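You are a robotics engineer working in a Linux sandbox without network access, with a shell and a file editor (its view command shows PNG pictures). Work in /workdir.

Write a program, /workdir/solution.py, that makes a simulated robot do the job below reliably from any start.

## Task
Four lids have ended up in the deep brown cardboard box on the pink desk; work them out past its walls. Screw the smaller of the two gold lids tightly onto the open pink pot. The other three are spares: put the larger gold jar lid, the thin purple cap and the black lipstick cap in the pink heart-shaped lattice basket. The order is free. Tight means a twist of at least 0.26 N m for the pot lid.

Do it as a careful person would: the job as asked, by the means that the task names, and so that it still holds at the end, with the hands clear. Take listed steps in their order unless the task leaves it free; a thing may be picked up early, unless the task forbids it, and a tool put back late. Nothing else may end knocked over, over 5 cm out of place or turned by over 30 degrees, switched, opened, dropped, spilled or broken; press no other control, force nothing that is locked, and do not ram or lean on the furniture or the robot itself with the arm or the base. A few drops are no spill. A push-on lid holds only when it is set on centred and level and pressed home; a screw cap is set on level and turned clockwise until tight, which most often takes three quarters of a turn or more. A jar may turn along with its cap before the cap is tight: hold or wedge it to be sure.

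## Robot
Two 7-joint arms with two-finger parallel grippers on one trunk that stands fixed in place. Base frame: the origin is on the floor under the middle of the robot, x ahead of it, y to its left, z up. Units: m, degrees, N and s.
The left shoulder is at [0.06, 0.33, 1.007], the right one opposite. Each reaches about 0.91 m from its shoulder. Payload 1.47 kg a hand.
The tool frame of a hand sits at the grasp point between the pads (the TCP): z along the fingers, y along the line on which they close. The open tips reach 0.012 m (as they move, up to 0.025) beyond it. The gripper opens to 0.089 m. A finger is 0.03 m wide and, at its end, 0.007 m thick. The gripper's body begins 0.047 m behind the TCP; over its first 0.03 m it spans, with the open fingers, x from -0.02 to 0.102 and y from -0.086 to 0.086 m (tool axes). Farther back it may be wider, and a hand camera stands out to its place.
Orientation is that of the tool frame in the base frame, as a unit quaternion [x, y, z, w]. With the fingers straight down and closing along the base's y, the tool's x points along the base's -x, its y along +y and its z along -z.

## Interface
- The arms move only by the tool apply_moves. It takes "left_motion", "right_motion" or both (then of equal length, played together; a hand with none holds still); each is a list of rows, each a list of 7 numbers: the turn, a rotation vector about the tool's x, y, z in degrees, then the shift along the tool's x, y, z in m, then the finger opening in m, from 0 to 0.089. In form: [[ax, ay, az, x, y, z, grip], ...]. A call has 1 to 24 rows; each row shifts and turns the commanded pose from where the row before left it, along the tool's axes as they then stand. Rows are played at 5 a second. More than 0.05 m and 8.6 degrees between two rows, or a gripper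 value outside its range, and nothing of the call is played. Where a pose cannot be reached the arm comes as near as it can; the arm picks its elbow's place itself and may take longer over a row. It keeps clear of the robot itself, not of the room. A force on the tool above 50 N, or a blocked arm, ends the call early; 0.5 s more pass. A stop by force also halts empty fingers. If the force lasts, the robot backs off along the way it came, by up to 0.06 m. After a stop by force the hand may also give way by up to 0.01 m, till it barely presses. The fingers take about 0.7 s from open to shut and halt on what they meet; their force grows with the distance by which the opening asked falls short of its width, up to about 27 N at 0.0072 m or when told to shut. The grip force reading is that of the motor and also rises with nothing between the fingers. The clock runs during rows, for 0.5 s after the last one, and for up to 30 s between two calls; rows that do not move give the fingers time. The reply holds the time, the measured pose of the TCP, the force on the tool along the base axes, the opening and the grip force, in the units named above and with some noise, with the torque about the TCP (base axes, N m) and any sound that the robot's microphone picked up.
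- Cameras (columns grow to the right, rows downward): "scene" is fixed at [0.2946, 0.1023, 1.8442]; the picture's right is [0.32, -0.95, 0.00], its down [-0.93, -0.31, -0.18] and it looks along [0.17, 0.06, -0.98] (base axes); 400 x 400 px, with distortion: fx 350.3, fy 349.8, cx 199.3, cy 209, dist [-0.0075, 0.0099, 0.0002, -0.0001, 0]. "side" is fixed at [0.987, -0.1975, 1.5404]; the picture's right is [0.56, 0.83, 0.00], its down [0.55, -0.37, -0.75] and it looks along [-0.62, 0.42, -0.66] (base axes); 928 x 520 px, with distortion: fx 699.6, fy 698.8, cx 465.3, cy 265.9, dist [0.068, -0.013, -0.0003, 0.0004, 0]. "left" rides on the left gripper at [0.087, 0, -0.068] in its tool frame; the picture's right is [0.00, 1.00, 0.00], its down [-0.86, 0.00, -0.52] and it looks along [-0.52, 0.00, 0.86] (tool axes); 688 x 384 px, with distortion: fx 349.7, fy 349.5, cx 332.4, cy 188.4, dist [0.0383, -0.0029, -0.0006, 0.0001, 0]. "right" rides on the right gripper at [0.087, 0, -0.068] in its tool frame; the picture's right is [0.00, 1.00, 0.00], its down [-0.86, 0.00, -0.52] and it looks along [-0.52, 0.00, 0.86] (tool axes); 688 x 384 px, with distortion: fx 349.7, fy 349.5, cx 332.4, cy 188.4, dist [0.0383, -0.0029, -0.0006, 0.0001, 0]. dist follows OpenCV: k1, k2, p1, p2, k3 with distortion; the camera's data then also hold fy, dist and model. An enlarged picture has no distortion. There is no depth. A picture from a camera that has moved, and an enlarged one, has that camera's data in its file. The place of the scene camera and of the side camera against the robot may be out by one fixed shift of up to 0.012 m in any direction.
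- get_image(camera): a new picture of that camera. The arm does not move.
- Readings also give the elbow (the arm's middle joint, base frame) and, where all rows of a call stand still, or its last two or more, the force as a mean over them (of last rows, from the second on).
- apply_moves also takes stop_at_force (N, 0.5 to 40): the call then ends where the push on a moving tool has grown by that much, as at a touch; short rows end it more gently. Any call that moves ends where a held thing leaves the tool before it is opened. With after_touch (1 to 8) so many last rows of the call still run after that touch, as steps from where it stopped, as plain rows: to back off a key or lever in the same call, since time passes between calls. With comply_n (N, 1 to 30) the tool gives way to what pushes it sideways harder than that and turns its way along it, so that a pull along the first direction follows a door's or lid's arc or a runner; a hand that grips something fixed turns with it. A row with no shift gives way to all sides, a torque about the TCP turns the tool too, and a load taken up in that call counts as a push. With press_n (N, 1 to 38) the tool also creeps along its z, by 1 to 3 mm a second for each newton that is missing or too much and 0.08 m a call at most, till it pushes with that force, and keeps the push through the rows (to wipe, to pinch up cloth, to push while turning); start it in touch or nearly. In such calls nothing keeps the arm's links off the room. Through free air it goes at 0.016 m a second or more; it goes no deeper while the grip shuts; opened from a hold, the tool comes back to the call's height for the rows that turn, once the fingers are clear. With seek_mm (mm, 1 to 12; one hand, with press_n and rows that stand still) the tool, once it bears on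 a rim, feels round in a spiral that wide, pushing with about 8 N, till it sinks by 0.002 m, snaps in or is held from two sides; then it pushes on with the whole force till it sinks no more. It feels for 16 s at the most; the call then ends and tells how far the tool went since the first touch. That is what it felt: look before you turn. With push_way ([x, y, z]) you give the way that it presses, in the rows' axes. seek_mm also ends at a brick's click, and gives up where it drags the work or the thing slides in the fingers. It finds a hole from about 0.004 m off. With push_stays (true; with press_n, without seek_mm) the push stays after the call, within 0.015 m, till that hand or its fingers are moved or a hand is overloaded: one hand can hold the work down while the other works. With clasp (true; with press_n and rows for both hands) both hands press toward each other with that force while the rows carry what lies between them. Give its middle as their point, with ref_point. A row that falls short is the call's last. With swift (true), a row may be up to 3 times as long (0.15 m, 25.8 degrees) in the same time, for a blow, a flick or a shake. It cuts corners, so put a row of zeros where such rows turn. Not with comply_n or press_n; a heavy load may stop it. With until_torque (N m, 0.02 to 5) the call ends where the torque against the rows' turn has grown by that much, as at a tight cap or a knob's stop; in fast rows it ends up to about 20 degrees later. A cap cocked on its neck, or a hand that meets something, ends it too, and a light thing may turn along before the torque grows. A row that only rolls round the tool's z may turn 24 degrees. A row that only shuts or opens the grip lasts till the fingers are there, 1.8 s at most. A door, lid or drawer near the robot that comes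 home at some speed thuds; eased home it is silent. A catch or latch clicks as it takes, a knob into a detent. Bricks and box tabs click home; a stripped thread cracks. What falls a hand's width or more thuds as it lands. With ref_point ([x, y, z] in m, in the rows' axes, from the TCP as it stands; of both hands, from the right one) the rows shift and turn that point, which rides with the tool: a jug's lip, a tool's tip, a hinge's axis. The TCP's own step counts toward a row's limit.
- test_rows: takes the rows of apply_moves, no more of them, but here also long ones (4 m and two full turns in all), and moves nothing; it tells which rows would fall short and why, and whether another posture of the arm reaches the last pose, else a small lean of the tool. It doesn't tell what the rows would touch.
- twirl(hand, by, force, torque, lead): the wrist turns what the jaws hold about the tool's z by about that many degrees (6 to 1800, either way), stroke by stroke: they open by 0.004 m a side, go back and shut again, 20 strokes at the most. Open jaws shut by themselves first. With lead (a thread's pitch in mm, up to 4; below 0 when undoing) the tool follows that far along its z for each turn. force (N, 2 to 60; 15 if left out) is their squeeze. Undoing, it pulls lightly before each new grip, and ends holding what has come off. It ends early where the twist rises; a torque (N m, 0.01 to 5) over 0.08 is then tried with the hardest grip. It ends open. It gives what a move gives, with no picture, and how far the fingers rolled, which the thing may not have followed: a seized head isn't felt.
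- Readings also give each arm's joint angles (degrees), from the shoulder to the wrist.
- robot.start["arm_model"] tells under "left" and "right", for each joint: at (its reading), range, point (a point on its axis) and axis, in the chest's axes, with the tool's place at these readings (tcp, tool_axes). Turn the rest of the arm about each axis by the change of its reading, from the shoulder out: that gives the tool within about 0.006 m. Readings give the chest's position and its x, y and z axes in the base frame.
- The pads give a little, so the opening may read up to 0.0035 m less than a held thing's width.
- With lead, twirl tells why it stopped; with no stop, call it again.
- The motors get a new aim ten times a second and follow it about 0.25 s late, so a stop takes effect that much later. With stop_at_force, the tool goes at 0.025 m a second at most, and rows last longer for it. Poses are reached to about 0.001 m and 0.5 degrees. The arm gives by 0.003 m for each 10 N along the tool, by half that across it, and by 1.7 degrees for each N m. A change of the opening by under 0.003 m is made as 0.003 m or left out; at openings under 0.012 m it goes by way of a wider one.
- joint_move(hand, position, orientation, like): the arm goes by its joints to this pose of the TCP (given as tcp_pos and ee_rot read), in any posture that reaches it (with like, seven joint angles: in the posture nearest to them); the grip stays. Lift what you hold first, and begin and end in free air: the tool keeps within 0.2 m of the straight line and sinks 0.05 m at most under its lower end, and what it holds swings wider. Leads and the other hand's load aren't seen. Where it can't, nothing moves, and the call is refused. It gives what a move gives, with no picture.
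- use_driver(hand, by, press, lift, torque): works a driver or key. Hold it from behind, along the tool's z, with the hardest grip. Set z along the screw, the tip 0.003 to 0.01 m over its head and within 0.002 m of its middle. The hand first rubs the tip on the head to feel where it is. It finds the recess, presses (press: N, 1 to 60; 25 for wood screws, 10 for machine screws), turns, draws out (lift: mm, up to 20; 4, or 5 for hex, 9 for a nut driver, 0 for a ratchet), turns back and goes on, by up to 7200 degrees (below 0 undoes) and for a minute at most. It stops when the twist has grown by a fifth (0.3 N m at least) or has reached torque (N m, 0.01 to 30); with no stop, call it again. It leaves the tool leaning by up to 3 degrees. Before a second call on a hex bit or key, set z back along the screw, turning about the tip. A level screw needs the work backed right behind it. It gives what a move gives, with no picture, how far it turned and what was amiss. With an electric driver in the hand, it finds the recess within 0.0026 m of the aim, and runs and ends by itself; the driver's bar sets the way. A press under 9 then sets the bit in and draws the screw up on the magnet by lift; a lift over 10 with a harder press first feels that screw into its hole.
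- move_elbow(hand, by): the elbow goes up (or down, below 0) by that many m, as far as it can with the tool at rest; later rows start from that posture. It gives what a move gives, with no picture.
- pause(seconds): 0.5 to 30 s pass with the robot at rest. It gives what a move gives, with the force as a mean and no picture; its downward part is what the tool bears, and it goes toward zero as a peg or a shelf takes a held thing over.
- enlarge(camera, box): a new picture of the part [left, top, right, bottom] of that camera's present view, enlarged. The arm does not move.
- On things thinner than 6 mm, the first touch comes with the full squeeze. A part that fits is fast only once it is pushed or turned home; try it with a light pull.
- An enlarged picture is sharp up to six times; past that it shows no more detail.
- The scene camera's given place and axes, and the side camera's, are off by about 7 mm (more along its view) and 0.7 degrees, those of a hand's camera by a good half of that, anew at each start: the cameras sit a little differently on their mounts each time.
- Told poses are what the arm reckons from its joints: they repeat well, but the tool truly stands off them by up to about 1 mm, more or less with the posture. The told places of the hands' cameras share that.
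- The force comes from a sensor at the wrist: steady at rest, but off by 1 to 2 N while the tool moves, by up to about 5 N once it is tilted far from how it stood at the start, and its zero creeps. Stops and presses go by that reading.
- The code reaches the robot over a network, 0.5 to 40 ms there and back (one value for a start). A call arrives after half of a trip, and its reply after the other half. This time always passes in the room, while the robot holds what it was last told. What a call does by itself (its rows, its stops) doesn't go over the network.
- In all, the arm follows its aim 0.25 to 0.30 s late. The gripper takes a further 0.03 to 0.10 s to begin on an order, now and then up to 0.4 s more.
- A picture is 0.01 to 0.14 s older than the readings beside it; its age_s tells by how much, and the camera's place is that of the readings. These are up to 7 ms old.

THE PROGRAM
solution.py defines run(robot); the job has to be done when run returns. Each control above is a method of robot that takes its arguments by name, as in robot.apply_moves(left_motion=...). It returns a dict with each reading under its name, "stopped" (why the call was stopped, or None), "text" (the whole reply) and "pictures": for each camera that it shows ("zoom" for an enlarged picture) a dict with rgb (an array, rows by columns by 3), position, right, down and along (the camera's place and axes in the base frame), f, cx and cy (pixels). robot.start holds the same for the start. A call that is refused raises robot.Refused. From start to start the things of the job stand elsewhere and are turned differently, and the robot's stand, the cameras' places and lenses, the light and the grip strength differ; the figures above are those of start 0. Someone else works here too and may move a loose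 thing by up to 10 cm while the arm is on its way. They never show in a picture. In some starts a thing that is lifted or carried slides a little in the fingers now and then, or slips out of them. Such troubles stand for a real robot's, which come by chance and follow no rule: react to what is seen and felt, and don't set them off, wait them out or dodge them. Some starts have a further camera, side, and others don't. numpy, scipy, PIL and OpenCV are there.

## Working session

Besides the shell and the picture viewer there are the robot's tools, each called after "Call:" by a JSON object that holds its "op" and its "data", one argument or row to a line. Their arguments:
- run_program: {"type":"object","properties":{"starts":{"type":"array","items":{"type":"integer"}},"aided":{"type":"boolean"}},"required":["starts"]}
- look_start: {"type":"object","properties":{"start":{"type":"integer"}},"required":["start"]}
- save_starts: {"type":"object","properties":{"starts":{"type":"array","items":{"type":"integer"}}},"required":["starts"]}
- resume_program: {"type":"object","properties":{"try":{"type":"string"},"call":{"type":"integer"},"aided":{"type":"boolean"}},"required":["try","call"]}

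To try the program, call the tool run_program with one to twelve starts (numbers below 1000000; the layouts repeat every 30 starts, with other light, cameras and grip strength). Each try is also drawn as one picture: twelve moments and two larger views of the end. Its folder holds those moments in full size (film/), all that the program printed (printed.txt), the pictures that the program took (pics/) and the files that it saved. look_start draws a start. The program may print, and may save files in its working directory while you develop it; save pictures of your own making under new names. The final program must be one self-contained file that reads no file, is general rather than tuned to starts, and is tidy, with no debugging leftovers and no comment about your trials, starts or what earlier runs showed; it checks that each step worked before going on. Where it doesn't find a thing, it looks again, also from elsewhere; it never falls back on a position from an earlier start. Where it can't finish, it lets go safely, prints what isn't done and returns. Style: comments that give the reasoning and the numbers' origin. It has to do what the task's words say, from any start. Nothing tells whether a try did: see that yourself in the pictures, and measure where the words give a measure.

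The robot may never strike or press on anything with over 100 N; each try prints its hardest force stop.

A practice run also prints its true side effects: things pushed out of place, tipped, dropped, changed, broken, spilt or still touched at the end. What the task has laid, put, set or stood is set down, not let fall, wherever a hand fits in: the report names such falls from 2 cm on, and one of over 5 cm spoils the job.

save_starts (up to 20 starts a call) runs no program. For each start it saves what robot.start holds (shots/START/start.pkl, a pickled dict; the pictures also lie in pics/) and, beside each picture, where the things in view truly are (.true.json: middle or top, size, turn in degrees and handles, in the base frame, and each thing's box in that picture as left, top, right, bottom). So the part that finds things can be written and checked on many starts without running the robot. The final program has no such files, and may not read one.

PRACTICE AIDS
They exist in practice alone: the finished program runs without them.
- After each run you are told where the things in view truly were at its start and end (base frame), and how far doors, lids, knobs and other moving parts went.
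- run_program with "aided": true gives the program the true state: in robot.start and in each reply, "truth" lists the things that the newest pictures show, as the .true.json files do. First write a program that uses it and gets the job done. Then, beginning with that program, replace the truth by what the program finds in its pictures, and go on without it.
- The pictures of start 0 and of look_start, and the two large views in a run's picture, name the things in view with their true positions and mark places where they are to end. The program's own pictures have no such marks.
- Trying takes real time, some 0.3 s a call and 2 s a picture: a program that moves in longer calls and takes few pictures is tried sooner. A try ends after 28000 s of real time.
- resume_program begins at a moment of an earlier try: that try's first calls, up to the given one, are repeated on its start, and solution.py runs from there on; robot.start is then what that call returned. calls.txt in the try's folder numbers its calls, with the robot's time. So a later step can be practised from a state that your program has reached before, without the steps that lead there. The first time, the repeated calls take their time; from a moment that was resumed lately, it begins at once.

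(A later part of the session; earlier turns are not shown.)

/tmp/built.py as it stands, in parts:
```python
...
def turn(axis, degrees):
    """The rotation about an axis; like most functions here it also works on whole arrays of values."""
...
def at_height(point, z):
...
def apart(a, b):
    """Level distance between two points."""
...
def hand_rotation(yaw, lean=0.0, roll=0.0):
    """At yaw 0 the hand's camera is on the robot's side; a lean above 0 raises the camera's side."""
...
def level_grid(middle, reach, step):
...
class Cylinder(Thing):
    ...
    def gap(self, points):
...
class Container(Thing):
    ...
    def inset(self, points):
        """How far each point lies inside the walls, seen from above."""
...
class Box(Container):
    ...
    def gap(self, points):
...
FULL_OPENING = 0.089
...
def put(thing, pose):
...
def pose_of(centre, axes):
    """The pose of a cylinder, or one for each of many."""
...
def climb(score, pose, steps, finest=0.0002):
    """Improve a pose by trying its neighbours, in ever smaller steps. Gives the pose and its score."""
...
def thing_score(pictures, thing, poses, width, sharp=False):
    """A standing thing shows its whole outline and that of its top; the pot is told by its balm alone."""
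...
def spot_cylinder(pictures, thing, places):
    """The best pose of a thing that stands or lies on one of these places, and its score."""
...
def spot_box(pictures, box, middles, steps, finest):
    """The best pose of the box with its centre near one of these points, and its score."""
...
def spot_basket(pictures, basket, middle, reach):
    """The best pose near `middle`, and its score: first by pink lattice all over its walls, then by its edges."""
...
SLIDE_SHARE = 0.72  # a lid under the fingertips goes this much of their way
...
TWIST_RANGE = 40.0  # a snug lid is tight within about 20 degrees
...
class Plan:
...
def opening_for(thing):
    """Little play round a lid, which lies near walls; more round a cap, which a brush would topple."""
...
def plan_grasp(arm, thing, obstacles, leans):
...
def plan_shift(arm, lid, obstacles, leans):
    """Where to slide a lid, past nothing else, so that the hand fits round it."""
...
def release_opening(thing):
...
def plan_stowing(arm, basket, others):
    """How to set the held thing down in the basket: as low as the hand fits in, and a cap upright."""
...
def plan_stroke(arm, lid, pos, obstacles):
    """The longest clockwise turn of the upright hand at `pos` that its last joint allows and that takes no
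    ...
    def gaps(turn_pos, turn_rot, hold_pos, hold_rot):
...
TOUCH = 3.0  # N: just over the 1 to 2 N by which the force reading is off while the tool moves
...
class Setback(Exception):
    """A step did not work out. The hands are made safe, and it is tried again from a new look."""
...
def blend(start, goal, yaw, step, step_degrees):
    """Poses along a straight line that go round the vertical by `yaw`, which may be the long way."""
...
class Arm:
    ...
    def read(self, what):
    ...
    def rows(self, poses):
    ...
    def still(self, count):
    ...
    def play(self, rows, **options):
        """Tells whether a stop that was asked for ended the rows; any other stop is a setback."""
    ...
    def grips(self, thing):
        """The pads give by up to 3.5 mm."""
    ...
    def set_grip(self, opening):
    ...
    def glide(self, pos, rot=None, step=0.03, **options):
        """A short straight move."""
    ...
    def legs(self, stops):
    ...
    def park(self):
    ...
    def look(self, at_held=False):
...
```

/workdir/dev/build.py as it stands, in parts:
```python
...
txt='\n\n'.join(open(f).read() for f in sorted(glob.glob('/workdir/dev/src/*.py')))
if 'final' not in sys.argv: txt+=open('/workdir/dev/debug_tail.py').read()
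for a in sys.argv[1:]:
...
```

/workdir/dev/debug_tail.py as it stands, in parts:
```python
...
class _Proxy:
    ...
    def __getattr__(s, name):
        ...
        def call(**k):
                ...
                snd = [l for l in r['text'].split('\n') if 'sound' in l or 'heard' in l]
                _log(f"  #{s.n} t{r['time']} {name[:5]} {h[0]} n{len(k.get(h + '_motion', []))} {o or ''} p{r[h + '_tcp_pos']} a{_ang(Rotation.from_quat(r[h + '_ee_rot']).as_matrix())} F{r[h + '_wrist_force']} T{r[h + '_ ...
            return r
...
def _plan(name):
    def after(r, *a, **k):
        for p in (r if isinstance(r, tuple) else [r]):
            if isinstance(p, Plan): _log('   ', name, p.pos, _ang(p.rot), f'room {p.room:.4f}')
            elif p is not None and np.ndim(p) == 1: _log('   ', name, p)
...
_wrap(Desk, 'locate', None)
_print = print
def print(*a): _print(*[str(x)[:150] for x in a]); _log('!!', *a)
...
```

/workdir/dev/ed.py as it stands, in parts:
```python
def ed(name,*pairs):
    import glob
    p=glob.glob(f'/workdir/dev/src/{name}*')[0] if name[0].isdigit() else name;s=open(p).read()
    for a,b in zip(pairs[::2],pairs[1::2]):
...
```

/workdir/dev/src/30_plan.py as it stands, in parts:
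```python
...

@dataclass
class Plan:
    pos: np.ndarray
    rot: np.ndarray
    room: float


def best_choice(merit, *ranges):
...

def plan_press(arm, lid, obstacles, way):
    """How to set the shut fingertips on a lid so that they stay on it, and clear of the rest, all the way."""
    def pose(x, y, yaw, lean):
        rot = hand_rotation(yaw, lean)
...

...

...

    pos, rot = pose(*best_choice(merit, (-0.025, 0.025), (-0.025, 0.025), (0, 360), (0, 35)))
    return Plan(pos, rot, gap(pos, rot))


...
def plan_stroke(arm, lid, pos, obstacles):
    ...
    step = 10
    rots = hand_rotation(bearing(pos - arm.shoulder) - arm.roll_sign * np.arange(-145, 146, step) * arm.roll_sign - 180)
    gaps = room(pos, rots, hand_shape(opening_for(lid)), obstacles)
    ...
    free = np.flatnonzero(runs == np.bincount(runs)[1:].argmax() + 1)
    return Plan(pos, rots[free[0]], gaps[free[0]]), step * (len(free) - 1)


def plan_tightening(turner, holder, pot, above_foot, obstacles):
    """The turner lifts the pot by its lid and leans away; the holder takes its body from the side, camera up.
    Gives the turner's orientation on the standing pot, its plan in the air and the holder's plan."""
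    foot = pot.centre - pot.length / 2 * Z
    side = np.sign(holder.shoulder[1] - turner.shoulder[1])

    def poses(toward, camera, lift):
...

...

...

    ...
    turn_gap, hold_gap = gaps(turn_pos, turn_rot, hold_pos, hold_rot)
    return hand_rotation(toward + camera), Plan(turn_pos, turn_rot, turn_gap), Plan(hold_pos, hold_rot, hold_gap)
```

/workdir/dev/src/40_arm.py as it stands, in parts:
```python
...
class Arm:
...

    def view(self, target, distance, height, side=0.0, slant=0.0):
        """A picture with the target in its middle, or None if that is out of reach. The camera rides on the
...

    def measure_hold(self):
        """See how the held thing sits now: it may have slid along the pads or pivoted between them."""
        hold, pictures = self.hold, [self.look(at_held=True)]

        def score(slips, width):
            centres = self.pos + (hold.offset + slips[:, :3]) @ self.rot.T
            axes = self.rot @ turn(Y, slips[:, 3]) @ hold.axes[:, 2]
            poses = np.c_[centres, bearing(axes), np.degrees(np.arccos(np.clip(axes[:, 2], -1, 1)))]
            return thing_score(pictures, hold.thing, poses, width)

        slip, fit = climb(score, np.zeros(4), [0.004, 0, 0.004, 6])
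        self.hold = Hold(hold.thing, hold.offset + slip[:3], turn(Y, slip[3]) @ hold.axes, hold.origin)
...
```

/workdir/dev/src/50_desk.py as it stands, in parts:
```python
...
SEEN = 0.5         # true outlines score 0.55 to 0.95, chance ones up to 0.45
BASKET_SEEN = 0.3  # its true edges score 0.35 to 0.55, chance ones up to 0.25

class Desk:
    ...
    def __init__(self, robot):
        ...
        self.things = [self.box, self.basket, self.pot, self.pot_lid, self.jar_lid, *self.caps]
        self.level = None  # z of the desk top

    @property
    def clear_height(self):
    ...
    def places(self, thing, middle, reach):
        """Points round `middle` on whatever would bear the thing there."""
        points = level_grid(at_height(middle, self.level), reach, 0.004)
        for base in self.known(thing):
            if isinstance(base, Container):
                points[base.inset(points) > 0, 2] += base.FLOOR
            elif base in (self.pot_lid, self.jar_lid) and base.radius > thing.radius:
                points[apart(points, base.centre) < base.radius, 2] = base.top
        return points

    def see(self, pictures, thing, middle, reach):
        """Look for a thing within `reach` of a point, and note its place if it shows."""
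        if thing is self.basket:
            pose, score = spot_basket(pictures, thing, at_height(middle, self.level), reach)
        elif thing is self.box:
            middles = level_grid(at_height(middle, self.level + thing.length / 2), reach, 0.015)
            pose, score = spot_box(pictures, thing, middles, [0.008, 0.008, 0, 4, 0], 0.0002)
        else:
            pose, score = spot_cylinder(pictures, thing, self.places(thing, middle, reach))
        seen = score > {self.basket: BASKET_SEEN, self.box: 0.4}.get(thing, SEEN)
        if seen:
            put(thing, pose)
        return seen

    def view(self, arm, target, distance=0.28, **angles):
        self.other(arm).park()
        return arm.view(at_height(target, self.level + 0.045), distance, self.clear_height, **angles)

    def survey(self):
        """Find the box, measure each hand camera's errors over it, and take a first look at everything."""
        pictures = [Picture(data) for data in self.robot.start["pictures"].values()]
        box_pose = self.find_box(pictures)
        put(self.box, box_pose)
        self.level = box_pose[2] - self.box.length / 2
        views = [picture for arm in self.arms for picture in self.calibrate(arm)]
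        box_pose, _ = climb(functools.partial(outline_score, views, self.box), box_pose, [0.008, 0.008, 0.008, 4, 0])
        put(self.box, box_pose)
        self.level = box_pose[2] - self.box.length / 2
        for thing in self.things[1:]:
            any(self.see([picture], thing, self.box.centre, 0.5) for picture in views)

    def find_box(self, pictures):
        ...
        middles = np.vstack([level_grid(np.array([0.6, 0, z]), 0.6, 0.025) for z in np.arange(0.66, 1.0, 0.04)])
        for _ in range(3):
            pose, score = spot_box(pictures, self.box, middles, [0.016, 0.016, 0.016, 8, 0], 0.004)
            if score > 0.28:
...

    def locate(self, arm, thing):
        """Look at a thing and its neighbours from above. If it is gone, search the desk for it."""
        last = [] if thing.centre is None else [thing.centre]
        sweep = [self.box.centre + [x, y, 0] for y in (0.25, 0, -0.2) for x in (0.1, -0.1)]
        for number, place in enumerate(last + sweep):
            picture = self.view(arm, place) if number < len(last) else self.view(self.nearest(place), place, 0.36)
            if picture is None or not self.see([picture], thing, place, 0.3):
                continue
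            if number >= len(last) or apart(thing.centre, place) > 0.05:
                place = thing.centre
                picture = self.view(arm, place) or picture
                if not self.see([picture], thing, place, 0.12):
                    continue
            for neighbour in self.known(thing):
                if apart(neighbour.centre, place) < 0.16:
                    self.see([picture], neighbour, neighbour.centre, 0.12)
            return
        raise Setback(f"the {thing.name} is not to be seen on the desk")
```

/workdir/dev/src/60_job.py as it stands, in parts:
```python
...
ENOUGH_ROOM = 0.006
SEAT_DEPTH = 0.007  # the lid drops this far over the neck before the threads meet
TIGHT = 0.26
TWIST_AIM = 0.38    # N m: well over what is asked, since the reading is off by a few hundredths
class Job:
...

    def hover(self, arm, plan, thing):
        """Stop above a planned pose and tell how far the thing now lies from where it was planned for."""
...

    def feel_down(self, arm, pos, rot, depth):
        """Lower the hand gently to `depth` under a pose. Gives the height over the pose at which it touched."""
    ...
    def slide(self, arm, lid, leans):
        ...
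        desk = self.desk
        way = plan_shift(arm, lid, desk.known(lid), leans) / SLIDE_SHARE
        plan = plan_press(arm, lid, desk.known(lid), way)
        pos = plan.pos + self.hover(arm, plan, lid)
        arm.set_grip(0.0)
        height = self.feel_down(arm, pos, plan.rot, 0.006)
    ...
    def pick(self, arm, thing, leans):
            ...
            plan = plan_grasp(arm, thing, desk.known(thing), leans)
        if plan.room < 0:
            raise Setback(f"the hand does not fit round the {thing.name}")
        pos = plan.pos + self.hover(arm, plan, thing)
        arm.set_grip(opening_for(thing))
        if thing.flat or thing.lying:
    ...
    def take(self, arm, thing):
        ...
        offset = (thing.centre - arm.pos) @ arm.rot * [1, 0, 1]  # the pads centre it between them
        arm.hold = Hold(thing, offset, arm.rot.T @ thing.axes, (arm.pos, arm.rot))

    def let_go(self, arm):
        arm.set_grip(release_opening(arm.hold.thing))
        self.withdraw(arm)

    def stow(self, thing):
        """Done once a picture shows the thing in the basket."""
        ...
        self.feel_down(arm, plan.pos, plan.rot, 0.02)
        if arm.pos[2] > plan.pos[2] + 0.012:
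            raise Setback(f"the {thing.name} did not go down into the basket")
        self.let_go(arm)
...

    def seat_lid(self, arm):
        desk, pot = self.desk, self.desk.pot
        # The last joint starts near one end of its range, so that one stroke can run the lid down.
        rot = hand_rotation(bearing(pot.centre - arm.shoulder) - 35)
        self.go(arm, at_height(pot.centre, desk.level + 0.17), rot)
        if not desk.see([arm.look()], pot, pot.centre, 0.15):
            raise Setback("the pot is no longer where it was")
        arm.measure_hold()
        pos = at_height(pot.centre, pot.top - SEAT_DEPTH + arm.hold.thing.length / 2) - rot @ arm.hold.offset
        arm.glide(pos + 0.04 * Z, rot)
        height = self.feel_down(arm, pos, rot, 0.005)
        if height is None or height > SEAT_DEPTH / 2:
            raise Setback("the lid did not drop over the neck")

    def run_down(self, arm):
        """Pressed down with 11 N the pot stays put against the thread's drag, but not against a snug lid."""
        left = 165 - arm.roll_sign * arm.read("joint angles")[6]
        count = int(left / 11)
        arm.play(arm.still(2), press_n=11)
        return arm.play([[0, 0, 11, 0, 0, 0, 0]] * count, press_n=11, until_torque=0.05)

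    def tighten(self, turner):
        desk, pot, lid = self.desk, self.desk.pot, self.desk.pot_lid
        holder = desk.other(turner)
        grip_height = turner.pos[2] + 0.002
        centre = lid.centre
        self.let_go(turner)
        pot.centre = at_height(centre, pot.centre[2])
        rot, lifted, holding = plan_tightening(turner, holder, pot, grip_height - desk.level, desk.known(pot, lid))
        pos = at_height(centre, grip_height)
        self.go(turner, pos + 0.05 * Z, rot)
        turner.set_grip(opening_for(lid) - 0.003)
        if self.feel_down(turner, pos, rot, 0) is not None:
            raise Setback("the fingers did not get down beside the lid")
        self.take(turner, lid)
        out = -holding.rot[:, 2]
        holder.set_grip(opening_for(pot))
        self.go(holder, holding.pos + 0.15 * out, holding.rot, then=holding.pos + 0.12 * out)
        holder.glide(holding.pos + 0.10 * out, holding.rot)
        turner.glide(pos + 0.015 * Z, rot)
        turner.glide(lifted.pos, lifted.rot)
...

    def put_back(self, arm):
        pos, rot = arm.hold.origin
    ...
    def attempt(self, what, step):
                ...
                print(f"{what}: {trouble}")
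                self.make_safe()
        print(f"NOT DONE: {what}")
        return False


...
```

```bash
cd /workdir && cat > /tmp/e.py <<'E'
import sys;sys.path.insert(0,'/workdir/dev')
from ed import ed
ed('30','''- arm.roll_sign * np.arange(-145, 146, step) * arm.roll_sign - 180)''','''- 180 - np.arange(-145, 146, step))''')
ed('40',
('''    def measure_hold(self):''',None),'''    def measure_hold(self):
        """See how the held thing sits now: it may have slid along the pads or pivoted between them."""
        hold, pictures = self.hold, [self.look(at_held=True)]

        def score(slips, width):
            poses = pose_of(self.pos + (hold.offset + slips[:, :3]) @ self.rot.T, self.rot @ turn(Y, slips[:, 3]) @ hold.axes)
            return thing_score(pictures, hold.thing, poses, width)

        slip, _ = climb(score, np.zeros(4), [0.004, 0, 0.004, 6])
        self.hold = Hold(hold.thing, hold.offset + slip[:3], turn(Y, slip[3]) @ hold.axes, hold.origin)
''')
ed('50',
'''BASKET_SEEN = 0.3 ''','''SURE = 0.6         # under this a cap with its shadow may pass for a lying cap
STILL_THERE = 0.3  # enough for a thing at the very place where it was seen before
SEAT_DEPTH = 0.007  # the lid drops this far over the pot's neck before the threads meet
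BASKET_SEEN = 0.3 ''',
'''        self.level = None  # z of the desk top
''','''        self.level = None  # z of the desk top
        self.lid_on_pot = False
''',
('''        points = level_grid(at_height(middle, self.level), reach, 0.004)''','''    def view(self'''),
'''        points = level_grid(at_height(middle, self.level), reach, 0.004)
        if thing is self.pot_lid and self.lid_on_pot:
            return points + (self.pot.length - SEAT_DEPTH) * Z
        for base in self.known(thing):
            if isinstance(base, Container):
                points[base.inset(points) > 0, 2] += base.FLOOR
            elif base.flat and base.radius > thing.radius and thing is not self.pot:
                points[apart(points, base.centre) < base.radius, 2] = base.top
        return points

    def see(self, picture, thing, middle, reach):
        """Look for a thing within `reach` of a point, and note its place if it shows."""
        if thing is self.basket:
            pose, score = spot_basket([picture], thing, at_height(middle, self.level), reach)
        elif thing is self.box:
            middles = level_grid(at_height(middle, self.level + thing.length / 2), reach, 0.015)
            pose, score = spot_box([picture], thing, middles, [0.008, 0.008, 0, 4, 0], 0.0002)
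        else:
            pose, score = spot_cylinder([picture], thing, self.places(thing, middle, reach))
            if score < SURE and thing.axes is not None:
                if thing_score([picture], thing, pose_of(thing.centre, thing.axes)[None], 0.004)[0] > STILL_THERE:
                    return True
        seen = score > {self.basket: BASKET_SEEN, self.box: 0.4}.get(thing, SEEN)
        if seen:
            put(thing, pose)
            if thing is self.pot_lid and self.lid_on_pot:
                self.pot.centre = at_height(pose, self.pot.centre[2])
        return seen

    def see_neighbours(self, picture, thing):
        """Tells whether one of them has moved."""
        moved = False
        for other in self.known(thing):
            before = other.centre
            if apart(before, thing.centre) < 0.2 and not (other is self.pot and self.lid_on_pot):
                moved |= self.see(picture, other, before, 0.12) and apart(other.centre, before) > 0.006
        return moved

''',
'''        for thing in self.things[1:]:
            any(self.see([picture], thing, self.box.centre, 0.5) for picture in views)''',
'''        for thing in self.things[2:]:
            any(self.see(picture, thing, self.box.centre, 0.5) for picture in views)''',
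('''    def locate(self, arm, thing):''',None),'''    def locate(self, arm, thing):
        """Look at a thing and its neighbours from above. If it does not show, look from two other sides,
        and then search the desk for it."""
        looks = [] if thing.centre is None else [(arm, thing.centre, 0.28, side, slant)
                                                 for side, slant in ((0, 0), (70, 20), (-70, 20))]
        for side, slant in ((0, 0), (60, 20)):
            places = [self.box.centre + [x, y, 0] for y, xs in ((0.25, (1, -1)), (0, (-1, 1)), (-0.2, (1, -1))) for x in 0.1 * np.array(xs)]
            looks += [(self.nearest(place), place, 0.36, side, slant) for place in places]
        for looker, place, distance, side, slant in looks:
            picture = self.view(looker, place, distance, side=side, slant=slant)
            if picture is None or not self.see(picture, thing, place, 0.3):
                continue
            if distance > 0.3 or apart(thing.centre, place) > 0.05:  # far from the picture's middle: look again
                place = thing.centre
                picture = self.view(arm, place) or self.view(self.other(arm), place) or picture
                if not self.see(picture, thing, place, 0.12):
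                    thing.axes = None
                    continue
            self.see_neighbours(picture, thing)
            return
        thing.axes = None
        raise Impasse(f"the {thing.name} is not to be seen on the desk")
''')
ed('40','''@dataclass
class Hold:''','''class Impasse(Setback):
    """Trying again would not help."""


@dataclass
class Hold:''')
ed('60',
'''SEAT_DEPTH = 0.007  # the lid drops this far over the neck before the threads meet
''','',
('''    def hover(self''','''    def feel_down('''),'''    def hover(self, arm, thing, planner):
        """Stop above the planned pose for a last look; plan anew as long as something turns out to have moved."""
        desk = self.desk
        for _ in range(4):
            plan, before = planner(), thing.centre
            if plan.room < -0.002:
                raise Setback(f"the hand has no room at the {thing.name}")
            height = desk.clear_height if thing is desk.basket else max(desk.level + 0.14, plan.pos[2] + 0.06)
            self.go(arm, at_height(plan.pos, height), plan.rot, then=plan.pos)
            picture = arm.look()
            if not desk.see(picture, thing, before, 0.12):
                desk.locate(arm, thing)
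            elif not desk.see_neighbours(picture, thing) and apart(thing.centre, before) < 0.006:
                plan.pos = plan.pos + at_height(thing.centre - before, 0)
                return plan
        raise Setback(f"the {thing.name} is not where it was seen")

''',
('''        way = plan_shift(''','''        arm.set_grip(0.0)'''),'''        plan = self.hover(arm, lid, lambda: plan_slide(arm, lid, desk.known(lid), leans))
        pos, way = plan.pos, plan.way
''',
'''        if plan.room < 0:
            raise Setback(f"the hand does not fit round the {thing.name}")
        pos = plan.pos + self.hover(arm, plan, thing)
''','''        plan = self.hover(arm, thing, lambda: plan_grasp(arm, thing, desk.known(thing), leans))
        pos = plan.pos
''',
'''        arm.hold = Hold(thing, offset, arm.rot.T @ thing.axes, (arm.pos, arm.rot))

    def let_go(self, arm):
        arm.set_grip(release_opening(arm.hold.thing))
        self.withdraw(arm)
''','''        arm.hold = Hold(thing, offset, arm.rot.T @ thing.axes, (arm.pos, arm.rot))
        thing.axes = None

    def let_go(self, arm):
        arm.set_grip(release_opening(arm.hold.thing))
        self.withdraw(arm)
''',
('''        for _ in range(3):
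            plan = plan_stowing(''','''        if arm.pos[2] > plan.pos[2] + 0.012'''),'''        plan = self.hover(arm, basket, lambda: plan_stowing(arm, basket, desk.known(basket)))
        arm.glide(at_height(plan.pos, desk.level + 0.21), plan.rot)
        self.feel_down(arm, plan.pos, plan.rot, 0.02)
''',
'''plan.pos[2] + 0.012:
            raise Setback(f"the {thing.name} did not go down''','''plan.pos[2] + 0.015:
            raise Setback(f"the {thing.name} did not go down''',
('''    def seat_lid(self''','''    def put_back('''),'''    def seat_lid(self, arm):
        """Set the held lid level over the neck. Beside it, it would stop on the rim, SEAT_DEPTH higher."""
        desk, pot, lid = self.desk, self.desk.pot, self.desk.pot_lid
        for _ in range(4):
            plan = self.hover(arm, pot, lambda: plan_stroke(arm, lid, at_height(pot.centre, pot.top + ABOVE_RIM), desk.known(pot)))
            arm.measure_hold()
            rot = plan.rot @ turn(Y, -np.degrees(np.arctan2(-arm.hold.axes[0, 2], -arm.hold.axes[2, 2])))
            centre = at_height(pot.centre, pot.top - SEAT_DEPTH + lid.length / 2)
            pos = centre - rot @ arm.hold.offset
            arm.glide(pos + 0.025 * Z, rot)
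            height = self.feel_down(arm, pos, rot, 0.006)
            if height is not None and height < SEAT_DEPTH / 2:
                arm.set_grip(release_opening(lid))
                lid.centre, lid.axes, desk.lid_on_pot = centre, np.eye(3), True
                return
        raise Setback("the lid did not drop over the neck")

    def grip_lid(self, arm, pos, rot):
        """Take a new hold of the lid on the pot; from nearby the fingers just go round it."""
        lid = self.desk.pot_lid
        if np.linalg.norm(arm.pos - pos) < 0.02:
            arm.set_grip(release_opening(lid))
            arm.play(arm.rows(blend(*arm.legs([(pos, rot)])[0], 0.01, 8.0)) + arm.still(2))
        else:
            arm.set_grip(opening_for(lid))
            if self.feel_down(arm, pos, rot, 0) is not None:
                raise Setback("the fingers did not get down beside the pot lid")
        arm.set_grip(0.0)
        if not arm.grips(lid):
            raise Setback("the fingers missed the lid on the pot")

    def run_down(self, arm):
        """Pressed down with 11 N the pot stays put against the thread's drag, but not against a snug lid."""
        desk, pot, lid = self.desk, self.desk.pot, self.desk.pot_lid

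        def planner():
            return plan_stroke(arm, lid, lid.centre + GRIP_HEIGHT * Z, desk.known(pot, lid))

        plan = planner() if arm.grip < FULL_OPENING else self.hover(arm, lid, planner)
        turned = 0
        while turned < 540:
            self.grip_lid(arm, plan.pos, plan.rot)
            arm.play(arm.still(2), press_n=11)
            count = max(plan.way // 10, 2)
            snug = arm.play([[0, 0, 10, 0, 0, 0, 0]] * count + arm.still(1), press_n=11, until_torque=0.06)
            plan.pos = arm.pos
            turned += 10 * count
            if snug:
                break
        lid.centre = arm.pos - GRIP_HEIGHT * Z
        arm.set_grip(release_opening(lid))
        self.withdraw(arm)

    def tighten(self, turner):
        """The desk cannot hold the pot against the last twist, so the other hand does."""
        desk, pot, lid = self.desk, self.desk.pot, self.desk.pot_lid
        holder = desk.other(turner)
        plan = self.hover(turner, lid, lambda: plan_tightening(turner, holder, pot, lid.centre + GRIP_HEIGHT * Z, desk.known(pot, lid)))
        lifted, holding = plan.way
        out = -holding.rot[:, 2]
        self.grip_lid(turner, plan.pos, plan.rot)
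        self.take(turner, lid)
        holder.set_grip(opening_for(pot))
        self.go(holder, holding.pos + 0.15 * out, holding.rot, then=holding.pos + 0.12 * out)
        turner.glide(plan.pos + 0.015 * Z, plan.rot)
        turner.glide(lifted.pos, lifted.rot)
        try:
            holder.glide(holding.pos + 0.05 * out, holding.rot)
            if holder.glide(holding.pos, holding.rot, stop_at_force=TOUCH + 1):
                raise Setback("the holding hand did not get round the pot")
            holder.set_grip(0.0)
            if not holder.grips(pot):
                raise Setback("the holding hand missed the pot")
            twist = self.twist(turner, lifted.rot)
            turner.hold.origin = (plan.pos, plan.rot @ lifted.rot.T @ turner.rot)
        finally:
            holder.set_grip(opening_for(pot))
            holder.glide(holding.pos + 0.12 * out, holding.rot)
        self.put_back(turner)
        holder.park()
        if twist < TIGHT + 0.04:
            raise Setback(f"the twist only reached {twist:.2f} N m")

    def twist(self, arm, start):
        """Turn the lid in small steps, with new holds as needed, until it is tight. Gives the twist reached."""
        axis, twist = -start[:, 2], 0.0
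        for stroke in range(6):
            if stroke:
                hold = arm.hold
                self.grip_lid(arm, arm.pos, start)
                arm.hold = hold
            rest = arm.read("wrist_torque") @ axis
            for _ in range(int(TWIST_RANGE / 4)):
                arm.play([[0, 0, 4, 0, 0, 0, 0]] + arm.still(2))
                twist = arm.read("wrist_torque") @ axis - rest
                if twist > TWIST_AIM:
                    return twist
        return twist

    def close_pot(self):
        desk = self.desk
        arm = desk.other(desk.nearest(desk.basket.centre))
        if not desk.lid_on_pot:
            desk.locate(arm, desk.pot_lid)
            self.pick(arm, desk.pot_lid, (0, 0, 0))
            if desk.pot.axes is None:
                desk.locate(arm, desk.pot)
            self.seat_lid(arm)
        else:
            desk.locate(arm, desk.pot_lid)
        self.run_down(arm)
        self.tighten(arm)

''',
'''TIGHT = 0.26''','''GRIP_HEIGHT = 0.0145  # of the TCP over the pot lid's middle: the pads cover its side and stay off the pot
ABOVE_RIM = GRIP_HEIGHT  # the seated lid's middle is level with the rim
TIGHT = 0.26''',
'''                self.make_safe()
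''','''                self.make_safe()
                if isinstance(trouble, Impasse):
                    break
''')
ed('30',
'''    room: float
''','''    room: float
    way: object = None  # how the step goes on from there
''',
'''def plan_press(arm, lid, obstacles, way):
    """How to set the shut fingertips on a lid so that they stay on it, and clear of the rest, all the way."""
''','''def plan_slide(arm, lid, obstacles, leans):
    """How to set the shut fingertips on a lid so that they stay on it, and clear of the rest, all the way."""
    way = plan_shift(arm, lid, obstacles, leans) / SLIDE_SHARE

''',
'''(0, 360), (0, 35)))
    return Plan(pos, rot, gap(pos, rot))''','''(0, 360), (0, 35)))
    return Plan(pos, rot, gap(pos, rot), way)''',
'''    return Plan(pos, rots[free[0]], gaps[free[0]]), step * (len(free) - 1)''','''    return Plan(pos, rots[free[0]], gaps[free[0]], step * (len(free) - 1))''',
'''def plan_tightening(turner, holder, pot, above_foot, obstacles):''','''def plan_tightening(turner, holder, pot, pos, obstacles):''',
'''    foot = pot.centre - pot.length / 2 * Z
''','''    foot = pot.centre - pot.length / 2 * Z
    above_foot = pos[2] - foot[2]
''',
'''    return hand_rotation(toward + camera), Plan(turn_pos, turn_rot, turn_gap), Plan(hold_pos, hold_rot, hold_gap)''',
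'''    return Plan(pos, hand_rotation(toward + camera), min(turn_gap, hold_gap), (Plan(turn_pos, turn_rot, turn_gap), Plan(hold_pos, hold_rot, hold_gap)))''')
ed('/workdir/dev/debug_tail.py',
'''                _log(f"  #{s.n} t{r['time']}''','''                held = ''
                for a in _STATE['job'].desk.arms:
                    t = a.hold and {t['name']: t for t in r.get('truth', [])}.get(_NAMES.get(a.hold.thing.name, a.hold.thing.name))
                    if t and a.name == h:
                        rot = Rotation.from_quat(r[h + '_ee_rot']).as_matrix()
                        held = f"H{np.round(((np.array(t['centre']) - r[h + '_tcp_pos']) @ rot - a.hold.offset) * 1000, 1)}/{t['tilt']}/{np.degrees(np.arccos(min(1, abs((rot @ a.hold.axes)[2, 2])))):.0f}"
                _log(f"  #{s.n} t{r['time']}''',
'''2)}", ('STOP ''','''2)}", held, ('STOP ''',
'''_print = print''','''_init = Job.__init__
def _job_init(s, robot): _init(s, robot); _STATE['job'] = s; _STATE['robot'] = robot
Job.__init__ = _job_init
def _dump(r, arm, at_held=False):
    d = _STATE['job'].desk; h = arm.hold
    with open('looks.pkl', 'ab') as f:
        _pickle.dump(dict(n=_STATE['robot'].n, arm=arm.name, pos=arm.pos, rot=arm.rot, width=float(arm.read('gripper_width')), mount=arm.mount, cast=arm.cast,
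                          at_held=at_held, hold=h and (h.thing.name, h.offset, h.axes), truth=dict(_TRUTH), level=d.level, lid_on_pot=d.lid_on_pot,
                          things={t.name: (t.centre, t.axes) for t in d.things}), f)
_wrap(Arm, 'look', _dump)
_print = print''',
'''            if isinstance(p, Plan): _log('   ', name, p.pos, _ang(p.rot), f'room {p.room:.4f}')''',
'''            if isinstance(p, Plan): _log('   ', name, p.pos, _ang(p.rot), f'room {p.room:.4f}', [(q.pos, _ang(q.rot)) for q in p.way] if isinstance(p.way, tuple) else p.way)''')
E
python3 /tmp/e.py && python3 dev/build.py
```

```text
1452 lines
```

```bash
cd /workdir && cat > dev/mk.py <<'E'
# mk.py start=mode ... : builds solution.py with dev/x.py and a table of modes per start
import sys,pickle,subprocess
M={}
for a in sys.argv[1:]:
    s,m=a.split('=');M[tuple(round(v,3) for v in pickle.load(open(f'/workdir/shots/{s}/start.pkl','rb'))['left_tcp_pos'])]=m
open('/tmp/modes.py','w').write(f'\n_MODES = {M!r}\n'+open('/workdir/dev/x.py').read())
subprocess.run(['python3','/workdir/dev/build.py','/tmp/modes.py'])
E
cat > dev/x.py <<'E'
_full = _run
def _run(robot):
    key = min(_MODES, key=lambda k: np.linalg.norm(np.array(k) - robot.start['left_tcp_pos']))
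    mode = _MODES[key] if np.linalg.norm(np.array(key) - robot.start['left_tcp_pos']) < .003 else 'full'
    _log('mode', mode)
    global TRIES
    TRIES = 3
    if mode == 'full': return _full(robot)
    job = Job(robot); desk = job.desk
    cal = desk.calibrate
    desk.calibrate = lambda arm: cal(arm) if arm.name == 'right' else []
    desk.survey()
    put(desk.basket, np.r_[desk.box.centre[:2] + [.093, .367], desk.level, 0, 0])
    if mode == 'capture':
        seat = job.seat_lid
        def trial(arm):
            pot, lid = desk.pot, desk.pot_lid
            plan = job.hover(arm, pot, lambda: plan_stroke(arm, lid, at_height(pot.centre, pot.top + GRIP_HEIGHT), desk.known(pot)))
            arm.measure_hold()
            for d in ([.002, 0, 0], [0, -.003, 0], [0, .004, 0], [-.005, 0, 0]):
                arm.glide(at_height(arm.pos, .88)); arm.look()
                tp, tl = _true(pot)[0], _true(lid)[0]
                pos = at_height(arm.pos + tp - tl, plan.pos[2]) + d
                arm.glide(pos + .02 * Z, plan.rot)
                h = job.feel_down(arm, pos, plan.rot, .004)
                arm.play(arm.still(2), press_n=4); arm.look()
                _log('   CAPTURE', d, h, arm.pos - pos, 'pot', _true(pot)[0] - tp, _true(pot)[1], 'lid', _true(lid)[0] - _true(pot)[0], _true(lid)[1])
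            arm.glide(at_height(arm.pos, .9))
            return seat(arm)
        job.seat_lid = trial
    job.attempt('pot', job.close_pot)
E
python3 dev/mk.py 9=pot 5=capture 22=pot 14=pot 1=full 3=full
```

```text
1485 lines
```

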